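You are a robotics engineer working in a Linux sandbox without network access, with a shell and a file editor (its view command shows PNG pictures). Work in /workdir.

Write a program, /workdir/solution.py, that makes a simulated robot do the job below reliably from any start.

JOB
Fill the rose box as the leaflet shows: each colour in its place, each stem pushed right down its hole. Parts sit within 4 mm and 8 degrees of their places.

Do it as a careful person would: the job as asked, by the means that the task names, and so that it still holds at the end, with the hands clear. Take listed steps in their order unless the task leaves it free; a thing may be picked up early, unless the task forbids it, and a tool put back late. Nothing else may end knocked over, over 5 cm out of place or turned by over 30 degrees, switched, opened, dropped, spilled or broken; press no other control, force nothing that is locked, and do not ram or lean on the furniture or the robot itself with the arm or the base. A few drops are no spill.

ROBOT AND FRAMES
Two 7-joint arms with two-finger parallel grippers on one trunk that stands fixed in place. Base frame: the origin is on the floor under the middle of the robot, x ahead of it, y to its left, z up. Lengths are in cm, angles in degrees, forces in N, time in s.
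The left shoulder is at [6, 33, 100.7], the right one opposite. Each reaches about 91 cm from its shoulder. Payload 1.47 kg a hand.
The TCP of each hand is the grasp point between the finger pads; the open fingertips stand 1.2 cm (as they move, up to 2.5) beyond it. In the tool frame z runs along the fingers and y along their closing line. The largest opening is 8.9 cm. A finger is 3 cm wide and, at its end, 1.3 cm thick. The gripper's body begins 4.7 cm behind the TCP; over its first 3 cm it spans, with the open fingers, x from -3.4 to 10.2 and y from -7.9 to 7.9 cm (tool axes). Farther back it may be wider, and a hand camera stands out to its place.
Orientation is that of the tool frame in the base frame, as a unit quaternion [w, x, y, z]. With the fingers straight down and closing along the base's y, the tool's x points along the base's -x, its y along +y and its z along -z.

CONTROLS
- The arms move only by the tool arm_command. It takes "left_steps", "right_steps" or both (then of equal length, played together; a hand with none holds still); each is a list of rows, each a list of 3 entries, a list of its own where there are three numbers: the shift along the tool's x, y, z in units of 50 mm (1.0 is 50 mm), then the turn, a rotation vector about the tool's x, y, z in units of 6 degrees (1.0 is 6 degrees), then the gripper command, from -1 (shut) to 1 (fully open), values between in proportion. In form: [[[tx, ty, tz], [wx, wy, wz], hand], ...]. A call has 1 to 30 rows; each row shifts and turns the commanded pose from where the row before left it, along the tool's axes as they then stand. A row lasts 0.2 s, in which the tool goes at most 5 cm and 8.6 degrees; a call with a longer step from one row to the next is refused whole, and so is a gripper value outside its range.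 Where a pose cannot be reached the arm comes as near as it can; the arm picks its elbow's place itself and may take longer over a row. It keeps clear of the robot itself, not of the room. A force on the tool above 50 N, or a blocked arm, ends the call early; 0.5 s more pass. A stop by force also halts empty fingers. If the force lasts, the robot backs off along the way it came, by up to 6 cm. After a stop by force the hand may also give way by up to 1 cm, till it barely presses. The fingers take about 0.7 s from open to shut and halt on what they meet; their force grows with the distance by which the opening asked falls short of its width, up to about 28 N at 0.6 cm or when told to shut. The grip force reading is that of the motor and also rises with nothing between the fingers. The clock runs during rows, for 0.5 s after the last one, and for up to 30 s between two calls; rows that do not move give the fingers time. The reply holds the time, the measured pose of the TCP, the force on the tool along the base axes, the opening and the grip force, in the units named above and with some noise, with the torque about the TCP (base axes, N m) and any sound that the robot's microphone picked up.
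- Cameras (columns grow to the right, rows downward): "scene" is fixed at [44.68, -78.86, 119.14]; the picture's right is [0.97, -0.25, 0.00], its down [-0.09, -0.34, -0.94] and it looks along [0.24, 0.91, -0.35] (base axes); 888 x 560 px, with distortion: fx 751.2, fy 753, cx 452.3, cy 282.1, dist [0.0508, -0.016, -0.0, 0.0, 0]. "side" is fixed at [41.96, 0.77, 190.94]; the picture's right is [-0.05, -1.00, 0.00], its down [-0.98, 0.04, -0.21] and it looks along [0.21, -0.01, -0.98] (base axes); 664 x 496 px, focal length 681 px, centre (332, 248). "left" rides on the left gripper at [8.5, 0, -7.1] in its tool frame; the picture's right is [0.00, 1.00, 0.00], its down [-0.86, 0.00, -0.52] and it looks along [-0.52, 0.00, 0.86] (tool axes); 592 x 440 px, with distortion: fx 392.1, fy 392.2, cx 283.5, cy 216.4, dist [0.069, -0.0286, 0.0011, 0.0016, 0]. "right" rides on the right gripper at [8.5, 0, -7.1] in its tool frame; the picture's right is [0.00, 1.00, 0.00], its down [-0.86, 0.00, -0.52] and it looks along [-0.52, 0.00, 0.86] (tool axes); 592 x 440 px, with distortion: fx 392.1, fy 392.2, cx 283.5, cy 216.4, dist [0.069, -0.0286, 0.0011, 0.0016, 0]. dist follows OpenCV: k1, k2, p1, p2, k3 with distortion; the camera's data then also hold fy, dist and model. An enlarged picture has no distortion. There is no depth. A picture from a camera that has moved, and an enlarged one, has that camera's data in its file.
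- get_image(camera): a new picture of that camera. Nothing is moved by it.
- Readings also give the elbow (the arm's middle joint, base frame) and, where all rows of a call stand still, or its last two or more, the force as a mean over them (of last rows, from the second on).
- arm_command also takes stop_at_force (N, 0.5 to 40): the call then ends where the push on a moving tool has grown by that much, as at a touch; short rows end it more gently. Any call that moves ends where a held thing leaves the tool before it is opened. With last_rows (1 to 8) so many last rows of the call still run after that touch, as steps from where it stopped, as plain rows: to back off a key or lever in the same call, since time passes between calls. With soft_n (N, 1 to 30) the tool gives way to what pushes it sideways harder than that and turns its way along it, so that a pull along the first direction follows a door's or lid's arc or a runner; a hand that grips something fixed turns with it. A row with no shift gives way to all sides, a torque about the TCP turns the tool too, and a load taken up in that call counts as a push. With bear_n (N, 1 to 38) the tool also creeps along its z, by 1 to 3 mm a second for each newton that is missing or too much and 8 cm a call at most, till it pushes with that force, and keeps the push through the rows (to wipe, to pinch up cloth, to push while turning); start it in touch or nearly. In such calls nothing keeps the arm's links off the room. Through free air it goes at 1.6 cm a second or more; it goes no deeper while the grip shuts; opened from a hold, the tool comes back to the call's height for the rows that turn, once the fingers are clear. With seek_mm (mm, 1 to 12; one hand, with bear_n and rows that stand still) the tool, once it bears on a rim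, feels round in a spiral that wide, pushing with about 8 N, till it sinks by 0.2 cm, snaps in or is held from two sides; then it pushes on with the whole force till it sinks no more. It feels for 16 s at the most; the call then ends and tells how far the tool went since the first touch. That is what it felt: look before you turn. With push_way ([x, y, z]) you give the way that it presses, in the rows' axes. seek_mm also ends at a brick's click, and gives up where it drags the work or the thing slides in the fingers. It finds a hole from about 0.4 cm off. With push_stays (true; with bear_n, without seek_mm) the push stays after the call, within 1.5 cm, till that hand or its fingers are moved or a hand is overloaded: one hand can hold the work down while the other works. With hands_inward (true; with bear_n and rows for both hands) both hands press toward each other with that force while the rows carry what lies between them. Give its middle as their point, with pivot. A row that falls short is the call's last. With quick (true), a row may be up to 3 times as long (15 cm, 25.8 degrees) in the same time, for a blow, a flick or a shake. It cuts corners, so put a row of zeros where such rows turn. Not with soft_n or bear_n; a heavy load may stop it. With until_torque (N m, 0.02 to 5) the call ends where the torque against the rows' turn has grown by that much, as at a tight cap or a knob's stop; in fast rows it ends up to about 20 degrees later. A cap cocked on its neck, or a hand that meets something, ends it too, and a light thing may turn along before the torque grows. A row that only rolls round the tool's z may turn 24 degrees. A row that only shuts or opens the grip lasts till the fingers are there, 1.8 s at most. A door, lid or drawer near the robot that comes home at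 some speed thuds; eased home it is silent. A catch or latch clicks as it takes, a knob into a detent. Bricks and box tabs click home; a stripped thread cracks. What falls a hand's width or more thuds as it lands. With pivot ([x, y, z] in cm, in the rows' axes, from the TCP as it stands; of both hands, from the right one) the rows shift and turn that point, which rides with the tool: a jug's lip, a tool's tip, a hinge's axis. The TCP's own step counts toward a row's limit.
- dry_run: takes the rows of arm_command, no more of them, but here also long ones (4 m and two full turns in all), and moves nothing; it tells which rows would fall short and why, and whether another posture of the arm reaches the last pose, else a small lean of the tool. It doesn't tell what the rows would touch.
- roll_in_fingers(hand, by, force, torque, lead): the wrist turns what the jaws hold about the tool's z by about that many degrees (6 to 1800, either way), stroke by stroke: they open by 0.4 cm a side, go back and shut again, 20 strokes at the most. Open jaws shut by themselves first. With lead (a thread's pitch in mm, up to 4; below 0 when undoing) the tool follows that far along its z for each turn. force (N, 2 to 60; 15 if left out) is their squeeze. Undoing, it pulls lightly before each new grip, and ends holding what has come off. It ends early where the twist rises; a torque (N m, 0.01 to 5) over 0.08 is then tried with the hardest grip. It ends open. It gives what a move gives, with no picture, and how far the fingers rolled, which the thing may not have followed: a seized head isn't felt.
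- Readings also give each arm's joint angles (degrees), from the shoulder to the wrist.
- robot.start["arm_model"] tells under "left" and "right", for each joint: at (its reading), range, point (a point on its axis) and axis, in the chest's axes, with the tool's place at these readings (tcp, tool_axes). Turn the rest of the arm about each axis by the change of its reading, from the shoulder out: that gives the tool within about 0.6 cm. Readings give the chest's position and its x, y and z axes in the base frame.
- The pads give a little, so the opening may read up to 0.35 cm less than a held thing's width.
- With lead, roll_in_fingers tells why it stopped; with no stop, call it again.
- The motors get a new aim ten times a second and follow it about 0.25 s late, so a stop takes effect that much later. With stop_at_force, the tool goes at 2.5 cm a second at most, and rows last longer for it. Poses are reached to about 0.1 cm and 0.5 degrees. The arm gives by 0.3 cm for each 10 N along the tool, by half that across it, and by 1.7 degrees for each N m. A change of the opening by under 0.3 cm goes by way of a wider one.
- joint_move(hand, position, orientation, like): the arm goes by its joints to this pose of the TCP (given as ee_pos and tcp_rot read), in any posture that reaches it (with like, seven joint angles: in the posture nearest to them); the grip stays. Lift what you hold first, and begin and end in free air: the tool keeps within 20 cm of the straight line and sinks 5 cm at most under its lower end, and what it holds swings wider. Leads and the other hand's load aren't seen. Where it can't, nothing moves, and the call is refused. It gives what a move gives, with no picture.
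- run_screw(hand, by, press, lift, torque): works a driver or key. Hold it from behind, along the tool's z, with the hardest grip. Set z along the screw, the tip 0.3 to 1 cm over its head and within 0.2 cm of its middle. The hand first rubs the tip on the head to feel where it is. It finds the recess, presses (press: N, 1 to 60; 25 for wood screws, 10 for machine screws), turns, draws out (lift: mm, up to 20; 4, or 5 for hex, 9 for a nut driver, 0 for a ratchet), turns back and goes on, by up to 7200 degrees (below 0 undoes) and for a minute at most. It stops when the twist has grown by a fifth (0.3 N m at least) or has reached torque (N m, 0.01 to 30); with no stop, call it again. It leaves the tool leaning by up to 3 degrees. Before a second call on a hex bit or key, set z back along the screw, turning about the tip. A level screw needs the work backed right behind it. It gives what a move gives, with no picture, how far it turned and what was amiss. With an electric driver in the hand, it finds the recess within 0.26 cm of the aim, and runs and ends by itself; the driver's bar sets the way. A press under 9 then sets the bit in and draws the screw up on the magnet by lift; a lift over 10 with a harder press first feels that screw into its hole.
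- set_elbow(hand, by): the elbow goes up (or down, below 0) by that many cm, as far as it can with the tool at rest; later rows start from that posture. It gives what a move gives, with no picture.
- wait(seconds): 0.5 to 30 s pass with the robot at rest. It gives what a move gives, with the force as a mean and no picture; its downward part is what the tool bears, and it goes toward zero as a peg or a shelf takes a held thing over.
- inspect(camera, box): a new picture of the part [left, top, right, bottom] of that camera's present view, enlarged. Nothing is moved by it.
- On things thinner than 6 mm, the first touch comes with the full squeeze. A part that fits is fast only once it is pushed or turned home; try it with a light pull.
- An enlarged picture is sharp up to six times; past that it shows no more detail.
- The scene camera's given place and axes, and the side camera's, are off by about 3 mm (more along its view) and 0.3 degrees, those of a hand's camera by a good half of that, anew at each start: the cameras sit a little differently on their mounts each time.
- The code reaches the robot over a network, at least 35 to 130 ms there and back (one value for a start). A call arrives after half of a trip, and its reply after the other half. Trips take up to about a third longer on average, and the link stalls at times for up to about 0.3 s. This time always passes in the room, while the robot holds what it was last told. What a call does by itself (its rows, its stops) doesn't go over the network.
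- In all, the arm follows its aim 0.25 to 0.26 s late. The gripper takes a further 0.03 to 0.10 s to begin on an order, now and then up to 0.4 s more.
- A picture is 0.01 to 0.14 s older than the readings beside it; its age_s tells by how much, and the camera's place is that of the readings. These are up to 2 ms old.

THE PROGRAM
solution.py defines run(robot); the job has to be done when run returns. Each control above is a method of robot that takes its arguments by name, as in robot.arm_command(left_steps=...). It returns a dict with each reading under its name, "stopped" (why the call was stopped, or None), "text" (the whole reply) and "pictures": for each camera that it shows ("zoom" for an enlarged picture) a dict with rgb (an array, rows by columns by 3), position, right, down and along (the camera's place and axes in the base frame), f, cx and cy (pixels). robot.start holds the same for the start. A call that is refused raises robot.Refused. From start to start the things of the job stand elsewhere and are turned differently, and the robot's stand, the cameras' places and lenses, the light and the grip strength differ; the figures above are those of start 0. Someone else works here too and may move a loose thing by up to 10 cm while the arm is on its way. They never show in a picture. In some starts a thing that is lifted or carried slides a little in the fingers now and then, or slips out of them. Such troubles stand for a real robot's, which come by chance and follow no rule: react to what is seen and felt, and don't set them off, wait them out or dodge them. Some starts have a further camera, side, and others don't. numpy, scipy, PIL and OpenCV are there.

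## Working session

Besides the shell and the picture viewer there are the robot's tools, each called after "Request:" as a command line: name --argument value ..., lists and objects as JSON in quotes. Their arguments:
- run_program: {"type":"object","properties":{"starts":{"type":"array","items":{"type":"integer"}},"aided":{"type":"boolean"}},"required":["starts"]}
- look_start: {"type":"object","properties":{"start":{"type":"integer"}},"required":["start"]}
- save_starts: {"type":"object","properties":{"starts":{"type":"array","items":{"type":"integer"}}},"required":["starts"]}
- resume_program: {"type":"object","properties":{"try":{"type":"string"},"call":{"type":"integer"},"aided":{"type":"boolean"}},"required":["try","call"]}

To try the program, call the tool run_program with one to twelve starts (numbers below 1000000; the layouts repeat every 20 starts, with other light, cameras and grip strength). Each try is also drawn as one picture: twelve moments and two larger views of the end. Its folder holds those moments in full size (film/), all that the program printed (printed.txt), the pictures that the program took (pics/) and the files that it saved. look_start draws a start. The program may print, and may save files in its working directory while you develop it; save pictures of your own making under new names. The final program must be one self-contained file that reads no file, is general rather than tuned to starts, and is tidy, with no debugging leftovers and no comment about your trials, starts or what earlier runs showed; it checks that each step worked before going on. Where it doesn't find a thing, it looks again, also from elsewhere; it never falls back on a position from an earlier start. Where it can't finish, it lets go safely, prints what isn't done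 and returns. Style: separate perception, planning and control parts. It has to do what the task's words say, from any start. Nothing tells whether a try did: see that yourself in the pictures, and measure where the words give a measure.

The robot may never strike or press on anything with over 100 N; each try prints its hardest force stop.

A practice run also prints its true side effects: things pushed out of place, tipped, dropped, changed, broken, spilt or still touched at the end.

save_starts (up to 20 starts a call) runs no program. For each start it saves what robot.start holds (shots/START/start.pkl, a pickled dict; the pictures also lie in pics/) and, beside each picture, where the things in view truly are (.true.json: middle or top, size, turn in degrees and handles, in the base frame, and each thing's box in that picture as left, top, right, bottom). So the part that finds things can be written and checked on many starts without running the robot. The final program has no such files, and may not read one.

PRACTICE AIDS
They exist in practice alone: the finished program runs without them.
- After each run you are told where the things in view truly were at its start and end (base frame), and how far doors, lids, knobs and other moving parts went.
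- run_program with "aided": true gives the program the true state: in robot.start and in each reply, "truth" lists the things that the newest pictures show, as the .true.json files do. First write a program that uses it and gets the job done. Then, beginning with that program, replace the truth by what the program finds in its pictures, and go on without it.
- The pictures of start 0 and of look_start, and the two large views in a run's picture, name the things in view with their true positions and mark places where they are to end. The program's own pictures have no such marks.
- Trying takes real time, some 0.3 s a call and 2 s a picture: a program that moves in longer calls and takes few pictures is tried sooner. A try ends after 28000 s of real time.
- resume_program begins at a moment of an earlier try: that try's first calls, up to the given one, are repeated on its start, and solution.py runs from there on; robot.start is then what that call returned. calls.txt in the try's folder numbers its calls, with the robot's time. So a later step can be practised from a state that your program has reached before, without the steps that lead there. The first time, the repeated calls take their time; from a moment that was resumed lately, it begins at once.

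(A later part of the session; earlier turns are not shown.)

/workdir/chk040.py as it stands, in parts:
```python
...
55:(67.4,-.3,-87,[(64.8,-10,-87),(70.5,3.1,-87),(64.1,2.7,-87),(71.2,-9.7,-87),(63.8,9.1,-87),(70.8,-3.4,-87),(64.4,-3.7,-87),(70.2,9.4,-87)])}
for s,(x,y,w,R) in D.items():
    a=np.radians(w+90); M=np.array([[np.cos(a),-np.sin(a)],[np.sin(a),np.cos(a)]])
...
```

View /workdir/runs/040_start53/film.png

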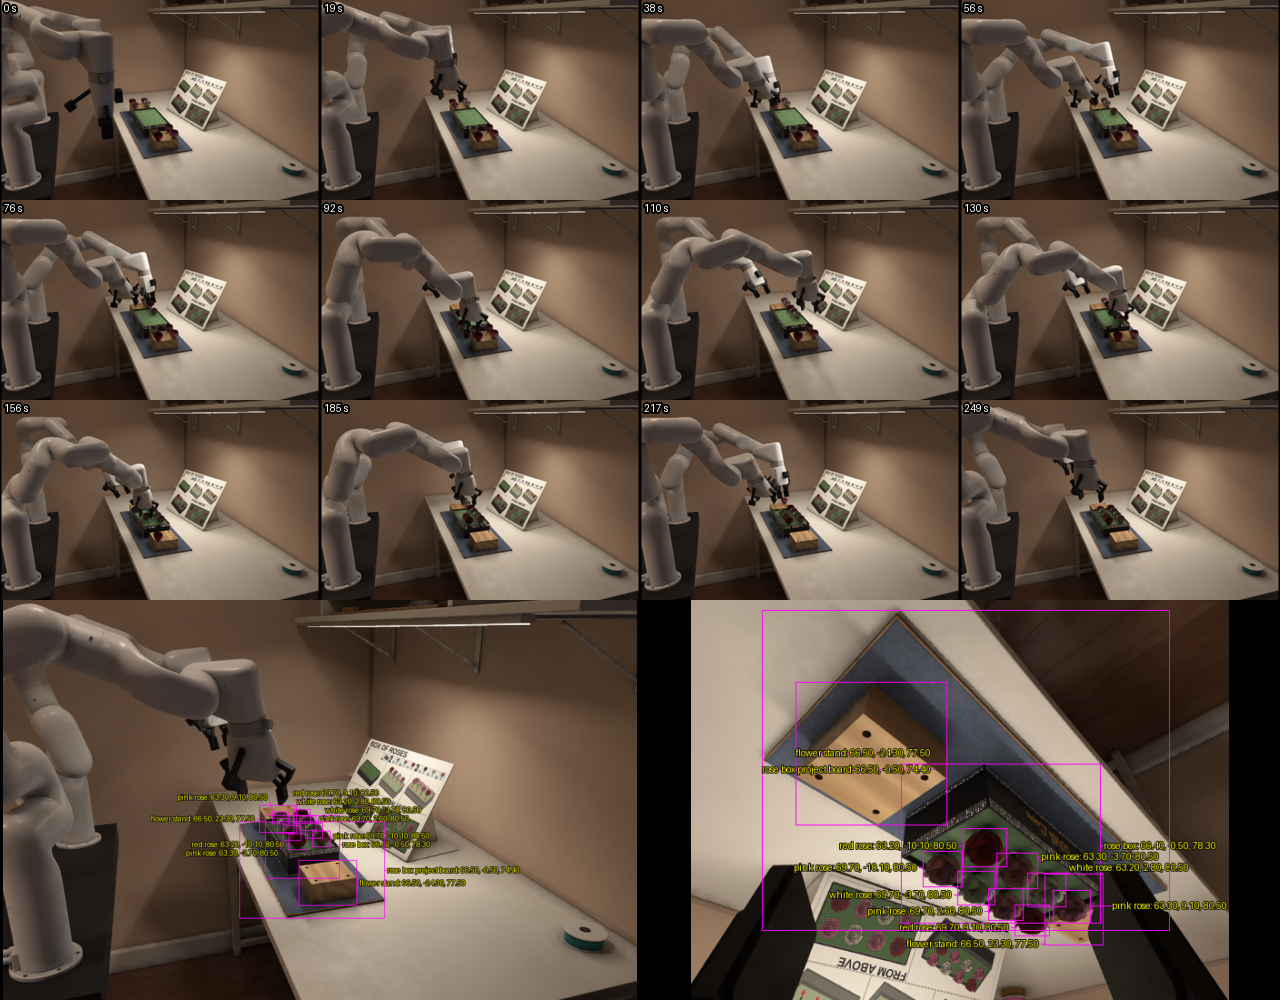

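Request:
run_program --starts '[56,57,58,59,60,61,62,63]'

```text
start 56: the program ran to its end; ended at 248 s after 204 calls; force stops 0; side effects: none; picture: runs/041_start56/film.png
truly, at the start (base frame, cm): rose box middle [65.4, -0.7, 78.3], turned -93.0 degrees; red rose middle [60.0, -28.0, 79.7], turned -93.0 degrees; pink rose middle [62.5, 19.5, 79.7], turned -93.0 degrees; white rose middle [70.4, 19.1, 79.7], turned -93.0 degrees; pink rose middle [68.4, -20.9, 79.7], turned -93.0 degrees; pink rose middle [70.8, 26.5, 79.7], turned -93.0 degrees; white rose middle [60.4, -20.5, 79.7], turned -93.0 degrees; pink rose middle [68.0, -28.4, 79.7], turned -93.0 degrees; red rose middle [62.8, 27.0, 79.7], turned -93.0 degrees; flower stand middle [66.6, 23.0, 77.5], turned -93.0 degrees; rose box project board middle [65.4, -0.7, 74.4], turned -93.0 degrees
truly, at the end (base frame, cm): rose box middle [65.5, -0.7, 78.3], turned -93.0 degrees; red rose middle [61.7, -10.1, 80.5], turned -93.0 degrees; pink rose middle [68.9, 2.4, 80.5], turned -93.0 degrees; white rose middle [62.4, 2.7, 80.5], turned -93.0 degrees; pink rose middle [68.2, -10.5, 80.5], turned -93.0 degrees; pink rose middle [62.8, 9.1, 80.5], turned -93.0 degrees; white rose middle [68.5, -4.1, 80.5], turned -91.0 degrees; pink rose middle [62.1, -3.7, 80.5], turned -93.0 degrees; red rose middle [69.2, 8.8, 80.5], turned -93.0 degrees; flower stand middle [64.2, -24.4, 77.5], turned -93.0 degrees; flower stand middle [66.7, 23.0, 77.5], turned -93.0 degrees; rose box project board middle [65.4, -0.7, 74.4], turned -93.0 degrees
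The box is filled.

start 57: the program ran to its end; ended at 238 s after 204 calls; force stops 0; side effects: none; picture: runs/041_start57/film.png
truly, at the start (base frame, cm): rose box middle [67.1, -0.1, 78.3], turned -92.0 degrees; red rose middle [62.0, -27.4, 79.7], turned -92.0 degrees; pink rose middle [63.9, 20.0, 79.7], turned -92.0 degrees; white rose middle [71.9, 19.7, 79.7], turned -92.0 degrees; pink rose middle [70.3, -20.3, 79.7], turned -92.0 degrees; pink rose middle [72.2, 27.2, 79.7], turned -92.0 degrees; white rose middle [62.3, -19.9, 79.7], turned -92.0 degrees; pink rose middle [70.0, -27.8, 79.7], turned -92.0 degrees; red rose middle [64.2, 27.5, 79.7], turned -92.0 degrees; flower stand middle [68.1, 23.6, 77.5], turned -92.0 degrees; rose box project board middle [67.1, -0.1, 74.4], turned -92.0 degrees
truly, at the end (base frame, cm): rose box middle [67.1, -0.1, 78.3], turned -93.0 degrees; red rose middle [63.5, -9.6, 80.5], turned -92.0 degrees; pink rose middle [70.5, 3.0, 80.5], turned -92.0 degrees; white rose middle [64.0, 3.3, 80.5], turned -92.0 degrees; pink rose middle [69.9, -9.8, 80.5], turned -93.0 degrees; pink rose middle [64.4, 9.7, 80.5], turned -92.0 degrees; white rose middle [70.2, -3.5, 80.5], turned -91.0 degrees; pink rose middle [63.7, -3.1, 80.5], turned -91.0 degrees; red rose middle [70.7, 9.4, 80.5], turned -92.0 degrees; flower stand middle [66.2, -23.9, 77.5], turned -92.0 degrees; flower stand middle [68.0, 23.6, 77.5], turned -93.0 degrees; rose box project board middle [67.1, -0.1, 74.4], turned -92.0 degrees
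The box is filled.

start 58: the program ran to its end; ended at 237 s after 202 calls; force stops 0; side effects: none; picture: runs/041_start58/film.png
truly, at the start (base frame, cm): rose box middle [69.6, 0.0, 78.3], turned -91.0 degrees; red rose middle [65.2, -27.4, 79.7], turned -91.0 degrees; pink rose middle [65.8, 20.1, 79.7], turned -91.0 degrees; white rose middle [73.8, 20.0, 79.7], turned -91.0 degrees; pink rose middle [73.3, -20.0, 79.7], turned -91.0 degrees; pink rose middle [73.9, 27.4, 79.7], turned -91.0 degrees; white rose middle [65.3, -19.9, 79.7], turned -91.0 degrees; pink rose middle [73.2, -27.5, 79.7], turned -91.0 degrees; red rose middle [65.9, 27.6, 79.7], turned -91.0 degrees; flower stand middle [69.9, 23.8, 77.5], turned -91.0 degrees
truly, at the end (base frame, cm): rose box middle [69.6, 0.0, 78.3], turned -91.0 degrees; red rose middle [66.3, -9.5, 80.5], turned -91.0 degrees; pink rose middle [72.9, 3.2, 80.5], turned -90.0 degrees; white rose middle [66.5, 3.2, 80.5], turned -91.0 degrees; pink rose middle [72.7, -9.7, 80.5], turned -91.0 degrees; pink rose middle [66.6, 9.7, 80.5], turned -91.0 degrees; white rose middle [72.8, -3.3, 80.5], turned -91.0 degrees; pink rose middle [66.4, -3.1, 80.5], turned -91.0 degrees; red rose middle [73.0, 9.6, 80.5], turned -90.0 degrees; flower stand middle [69.3, -23.8, 77.5], turned -91.0 degrees; flower stand middle [69.9, 23.7, 77.5], turned -91.0 degrees
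The box is filled.

start 59: the program ran to its end; ended at 227 s after 203 calls; force stops 0; side effects: none; picture: runs/041_start59/film.png
truly, at the start (base frame, cm): rose box middle [66.4, -0.8, 78.3], turned -91.0 degrees; red rose middle [61.9, -28.2, 79.7], turned -91.0 degrees; pink rose middle [62.7, 19.3, 79.7], turned -91.0 degrees; white rose middle [70.7, 19.2, 79.7], turned -91.0 degrees; pink rose middle [70.0, -20.8, 79.7], turned -91.0 degrees; pink rose middle [70.8, 26.7, 79.7], turned -91.0 degrees; white rose middle [62.0, -20.7, 79.7], turned -91.0 degrees; pink rose middle [69.9, -28.3, 79.7], turned -91.0 degrees; red rose middle [62.8, 26.8, 79.7], turned -91.0 degrees; flower stand middle [66.8, 23.0, 77.5], turned -91.0 degrees
truly, at the end (base frame, cm): rose box middle [66.4, -0.8, 78.3], turned -91.0 degrees; red rose middle [63.0, -10.3, 80.5], turned -91.0 degrees; pink rose middle [69.7, 2.4, 80.5], turned -91.0 degrees; white rose middle [63.3, 2.4, 80.5], turned -91.0 degrees; pink rose middle [69.5, -10.4, 80.5], turned -91.0 degrees; pink rose middle [63.4, 8.8, 80.5], turned -91.0 degrees; white rose middle [69.6, -4.1, 80.5], turned -91.0 degrees; pink rose middle [63.1, -3.9, 80.5], turned -91.0 degrees; red rose middle [69.8, 8.7, 80.5], turned -91.0 degrees; flower stand middle [66.0, -24.5, 77.5], turned -91.0 degrees; flower stand middle [66.8, 23.0, 77.5], turned -91.0 degrees; rose box project board middle [66.4, -0.8, 74.4], turned -91.0 degrees
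The box is filled.

start 60: the program ran to its end; ended at 239 s after 202 calls; force stops 0; side effects: none; picture: runs/041_start60/film.png
truly, at the start (base frame, cm): rose box middle [66.6, -0.2, 78.3], turned -92.0 degrees; red rose middle [61.5, -27.5, 79.7], turned -92.0 degrees; pink rose middle [63.3, 19.9, 79.7], turned -92.0 degrees; white rose middle [71.3, 19.6, 79.7], turned -92.0 degrees; pink rose middle [69.8, -20.3, 79.7], turned -92.0 degrees; pink rose middle [71.6, 27.1, 79.7], turned -92.0 degrees; white rose middle [61.8, -20.0, 79.7], turned -92.0 degrees; pink rose middle [69.5, -27.8, 79.7], turned -92.0 degrees; red rose middle [63.6, 27.4, 79.7], turned -92.0 degrees; flower stand middle [65.7, -23.9, 77.5], turned -92.0 degrees; flower stand middle [67.5, 23.5, 77.5], turned -92.0 degrees
truly, at the end (base frame, cm): rose box middle [66.6, -0.2, 78.3], turned -92.0 degrees; red rose middle [63.1, -9.7, 80.5], turned -92.0 degrees; pink rose middle [70.0, 2.9, 80.5], turned -92.0 degrees; white rose middle [63.5, 3.1, 80.5], turned -92.0 degrees; pink rose middle [69.5, -9.9, 80.5], turned -93.0 degrees; pink rose middle [63.8, 9.6, 80.5], turned -92.0 degrees; white rose middle [69.8, -3.5, 80.5], turned -92.0 degrees; pink rose middle [63.3, -3.3, 80.5], turned -93.0 degrees; red rose middle [70.2, 9.3, 80.5], turned -92.0 degrees; flower stand middle [65.7, -23.9, 77.5], turned -92.0 degrees; flower stand middle [67.5, 23.5, 77.5], turned -92.0 degrees; rose box project board middle [66.6, -0.2, 74.4], turned -92.0 degrees
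The box is filled.

start 61: the program ran to its end; ended at 260 s after 216 calls; force stops 0; side effects: none; picture: runs/041_start61/film.png
truly, at the start (base frame, cm): rose box middle [69.5, 0.4, 78.3], turned -90.0 degrees; red rose middle [65.4, -27.1, 79.7], turned -90.0 degrees; pink rose middle [65.7, 20.4, 79.7], turned -90.0 degrees; white rose middle [73.7, 20.3, 79.7], turned -90.0 degrees; pink rose middle [73.4, -19.7, 79.7], turned -90.0 degrees; pink rose middle [73.7, 27.8, 79.7], turned -90.0 degrees; white rose middle [65.4, -19.6, 79.7], turned -90.0 degrees; pink rose middle [73.4, -27.2, 79.7], turned -90.0 degrees; red rose middle [65.7, 27.9, 79.7], turned -90.0 degrees; flower stand middle [69.4, -23.4, 77.5], turned -90.0 degrees
truly, at the end (base frame, cm): rose box middle [69.6, 0.4, 78.3], turned -90.0 degrees; red rose middle [66.4, -9.2, 80.5], turned -90.0 degrees; pink rose middle [72.9, 3.5, 80.5], turned -90.0 degrees; white rose middle [66.4, 3.6, 80.5], turned -90.0 degrees; pink rose middle [72.8, -9.2, 80.5], turned -91.0 degrees; pink rose middle [66.4, 10.0, 80.5], turned -90.0 degrees; white rose middle [72.8, -2.8, 80.5], turned -90.0 degrees; pink rose middle [66.4, -2.8, 80.5], turned -90.0 degrees; red rose middle [72.9, 10.0, 80.5], turned -90.0 degrees; flower stand middle [69.4, -23.4, 77.5], turned -90.0 degrees; flower stand middle [69.7, 24.1, 77.5], turned -90.0 degrees
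The box is filled.

start 62: the program ran to its end; ended at 246 s after 211 calls; force stops 0; side effects: none; picture: runs/041_start62/film.png
truly, at the start (base frame, cm): rose box middle [66.6, 0.0, 78.3], turned -89.0 degrees; red rose middle [63.1, -27.6, 79.7], turned -89.0 degrees; pink rose middle [62.2, 19.9, 79.7], turned -89.0 degrees; white rose middle [70.2, 20.1, 79.7], turned -89.0 degrees; pink rose middle [71.0, -19.9, 79.7], turned -89.0 degrees; pink rose middle [70.0, 27.6, 79.7], turned -89.0 degrees; white rose middle [63.0, -20.1, 79.7], turned -89.0 degrees; pink rose middle [71.1, -27.4, 79.7], turned -89.0 degrees; red rose middle [62.0, 27.4, 79.7], turned -89.0 degrees
truly, at the end (base frame, cm): rose box middle [66.6, 0.0, 78.3], turned -89.0 degrees; red rose middle [63.7, -9.7, 80.5], turned -89.0 degrees; pink rose middle [69.8, 3.3, 80.5], turned -89.0 degrees; white rose middle [63.3, 3.1, 80.5], turned -89.0 degrees; pink rose middle [70.0, -9.6, 80.5], turned -89.0 degrees; pink rose middle [63.2, 9.4, 80.5], turned -89.0 degrees; white rose middle [69.9, -3.1, 80.5], turned -89.0 degrees; pink rose middle [63.5, -3.3, 80.5], turned -88.0 degrees; red rose middle [69.6, 9.6, 80.5], turned -89.0 degrees; flower stand middle [66.1, 23.7, 77.5], turned -89.0 degrees; flower stand middle [67.0, -23.7, 77.5], turned -89.0 degrees; rose box project board middle [66.6, 0.0, 74.4], turned -89.0 degrees
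The box is filled.

start 63: the program ran to its end; ended at 223 s after 202 calls; force stops 0; side effects: none; picture: runs/041_start63/film.png
truly, at the start (base frame, cm): rose box middle [65.7, 0.1, 78.3], turned -90.0 degrees; red rose middle [61.9, -27.4, 79.7], turned -90.0 degrees; pink rose middle [61.6, 20.1, 79.7], turned -90.0 degrees; white rose middle [69.6, 20.2, 79.7], turned -90.0 degrees; pink rose middle [69.8, -19.8, 79.7], turned -90.0 degrees; pink rose middle [69.6, 27.7, 79.7], turned -90.0 degrees; white rose middle [61.8, -19.9, 79.7], turned -90.0 degrees; pink rose middle [69.9, -27.3, 79.7], turned -90.0 degrees; red rose middle [61.6, 27.6, 79.7], turned -90.0 degrees
truly, at the end (base frame, cm): rose box middle [65.8, 0.1, 78.3], turned -90.0 degrees; red rose middle [62.7, -9.5, 80.5], turned -90.0 degrees; pink rose middle [69.0, 3.4, 80.5], turned -90.0 degrees; white rose middle [62.6, 3.3, 80.5], turned -89.0 degrees; pink rose middle [69.1, -9.5, 80.5], turned -90.0 degrees; pink rose middle [62.5, 9.8, 80.5], turned -89.0 degrees; white rose middle [69.1, -3.1, 80.5], turned -90.0 degrees; pink rose middle [62.6, -3.0, 80.5], turned -90.0 degrees; red rose middle [69.0, 9.7, 80.5], turned -89.0 degrees; flower stand middle [65.6, 23.9, 77.5], turned -90.0 degrees; flower stand middle [65.8, -23.6, 77.5], turned -90.0 degrees; rose box project board middle [65.7, 0.1, 74.4], turned -90.0 degrees
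The box is filled.
```

```bash
cd /workdir; python3 - <<'EOF'
s=open('chk040.py').read()
tail=s[s.index('for s,(x,y,w,R)'):]
import numpy as np
D={56:(65.5,-.7,-93,[(61.7,-10.1,-93),(68.9,2.4,-93),(62.4,2.7,-93),(68.2,-10.5,-93),(62.8,9.1,-93),(68.5,-4.1,-91),(62.1,-3.7,-93),(69.2,8.8,-93)]),
57:(67.1,-.1,-93,[(63.5,-9.6,-92),(70.5,3,-92),(64,3.3,-92),(69.9,-9.8,-93),(64.4,9.7,-92),(70.2,-3.5,-91),(63.7,-3.1,-91),(70.7,9.4,-92)]),
58:(69.6,0,-91,[(66.3,-9.5,-91),(72.9,3.2,-90),(66.5,3.2,-91),(72.7,-9.7,-91),(66.6,9.7,-91),(72.8,-3.3,-91),(66.4,-3.1,-91),(73,9.6,-90)]),
59:(66.4,-.8,-91,[(63,-10.3,-91),(69.7,2.4,-91),(63.3,2.4,-91),(69.5,-10.4,-91),(63.4,8.8,-91),(69.6,-4.1,-91),(63.1,-3.9,-91),(69.8,8.7,-91)]),
60:(66.6,-.2,-92,[(63.1,-9.7,-92),(70,2.9,-92),(63.5,3.1,-92),(69.5,-9.9,-93),(63.8,9.6,-92),(69.8,-3.5,-92),(63.3,-3.3,-93),(70.2,9.3,-92)]),
61:(69.6,.4,-90,[(66.4,-9.2,-90),(72.9,3.5,-90),(66.4,3.6,-90),(72.8,-9.2,-91),(66.4,10,-90),(72.8,-2.8,-90),(66.4,-2.8,-90),(72.9,10,-90)]),
62:(66.6,0,-89,[(63.7,-9.7,-89),(69.8,3.3,-89),(63.3,3.1,-89),(70,-9.6,-89),(63.2,9.4,-89),(69.9,-3.1,-89),(63.5,-3.3,-88),(69.6,9.6,-89)]),
63:(65.8,.1,-90,[(62.7,-9.5,-90),(69,3.4,-90),(62.6,3.3,-89),(69.1,-9.5,-90),(62.5,9.8,-89),(69.1,-3.1,-90),(62.6,-3,-90),(69,9.7,-89)])}
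exec(tail)
EOF
cat runs/04[01]_start*/printed.txt | sort | uniq -c; md5sum solution.py runs/040_start44/solution.py runs/041_start63/solution.py; head -5 runs/041_start61/calls.txt | cut -c1-200; grep -c -i -E "thud" runs/04[01]_start*/calls.txt | grep -v ':0'; for d in runs/04[01]_start*; do echo -n "$(basename $d):$(grep -c inspect $d/calls.txt) "; done; echo
```

```text
56 RPWPPWPR off 1.0 mm turn 2
57 RPWPPWPR off 1.3 mm turn 2
58 RPWPPWPR off 0.8 mm turn 1
59 RPWPPWPR off 0.9 mm turn 0
60 RPWPPWPR off 1.1 mm turn 1
61 RPWPPWPR off 1.4 mm turn 1
62 RPWPPWPR off 1.5 mm turn 1
63 RPWPPWPR off 1.4 mm turn 1
     20 The box is filled.
3e49c82c234ad4e1de6fd5dbea5ffab2  solution.py
3e49c82c234ad4e1de6fd5dbea5ffab2  runs/040_start44/solution.py
3e49c82c234ad4e1de6fd5dbea5ffab2  runs/041_start63/solution.py
1 2.3 s joint_move
2 8.2 s joint_move
3 10.2 s arm_command
4 10.3 s get_image
5 14.1 s arm_command
040_start44:9 040_start45:8 040_start46:8 040_start47:8 040_start48:10 040_start49:9 040_start50:9 040_start51:8 040_start52:8 040_start53:10 040_start54:9 040_start55:8 041_start56:8 041_start57:8 041_start58:8 041_start59:8 041_start60:8 041_start61:8 041_start62:8 041_start63:8 
```

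View /workdir/runs/041_start61/film.png

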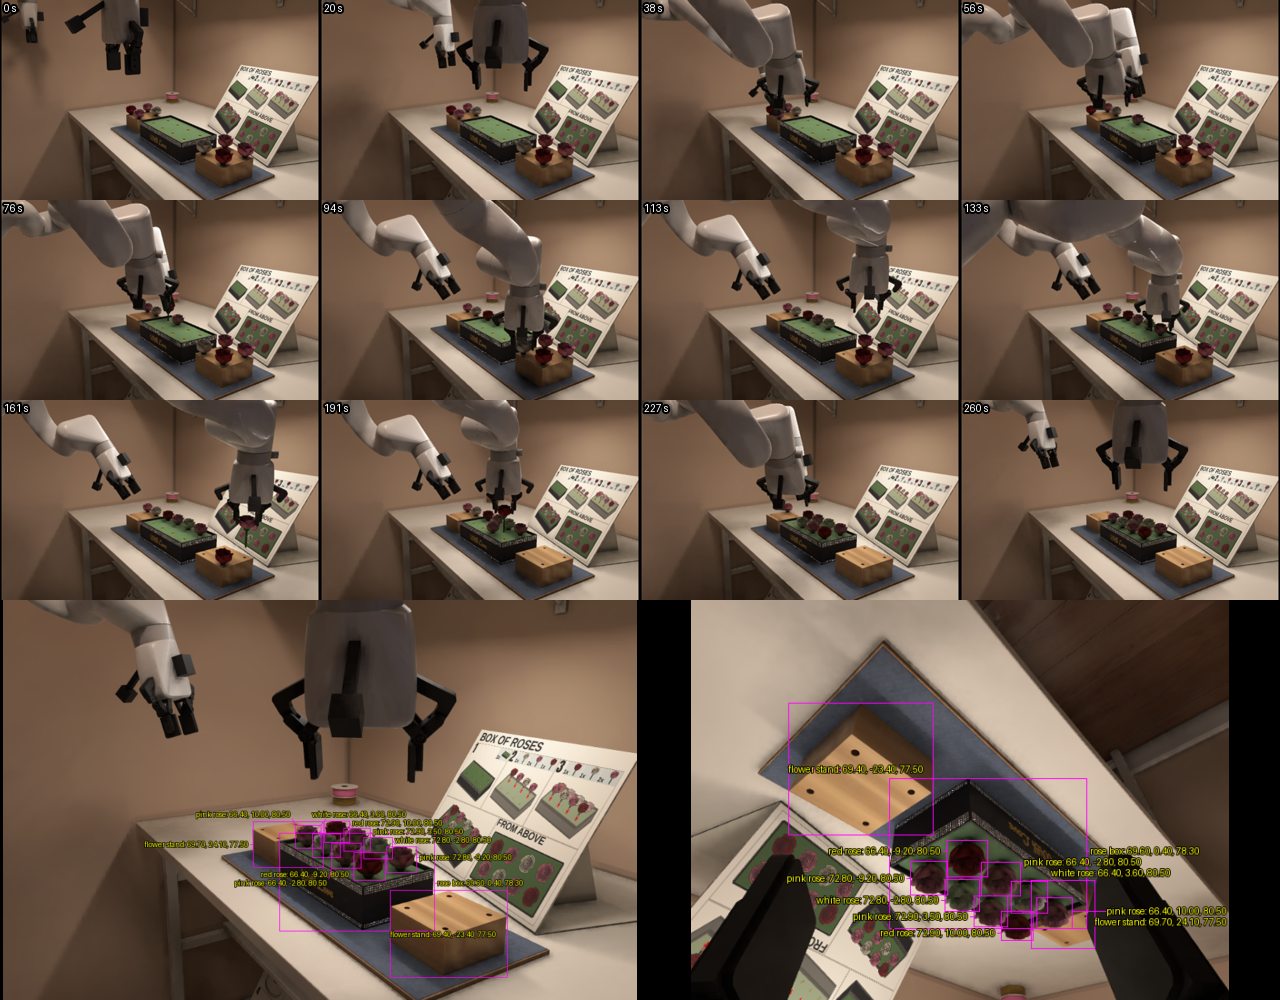

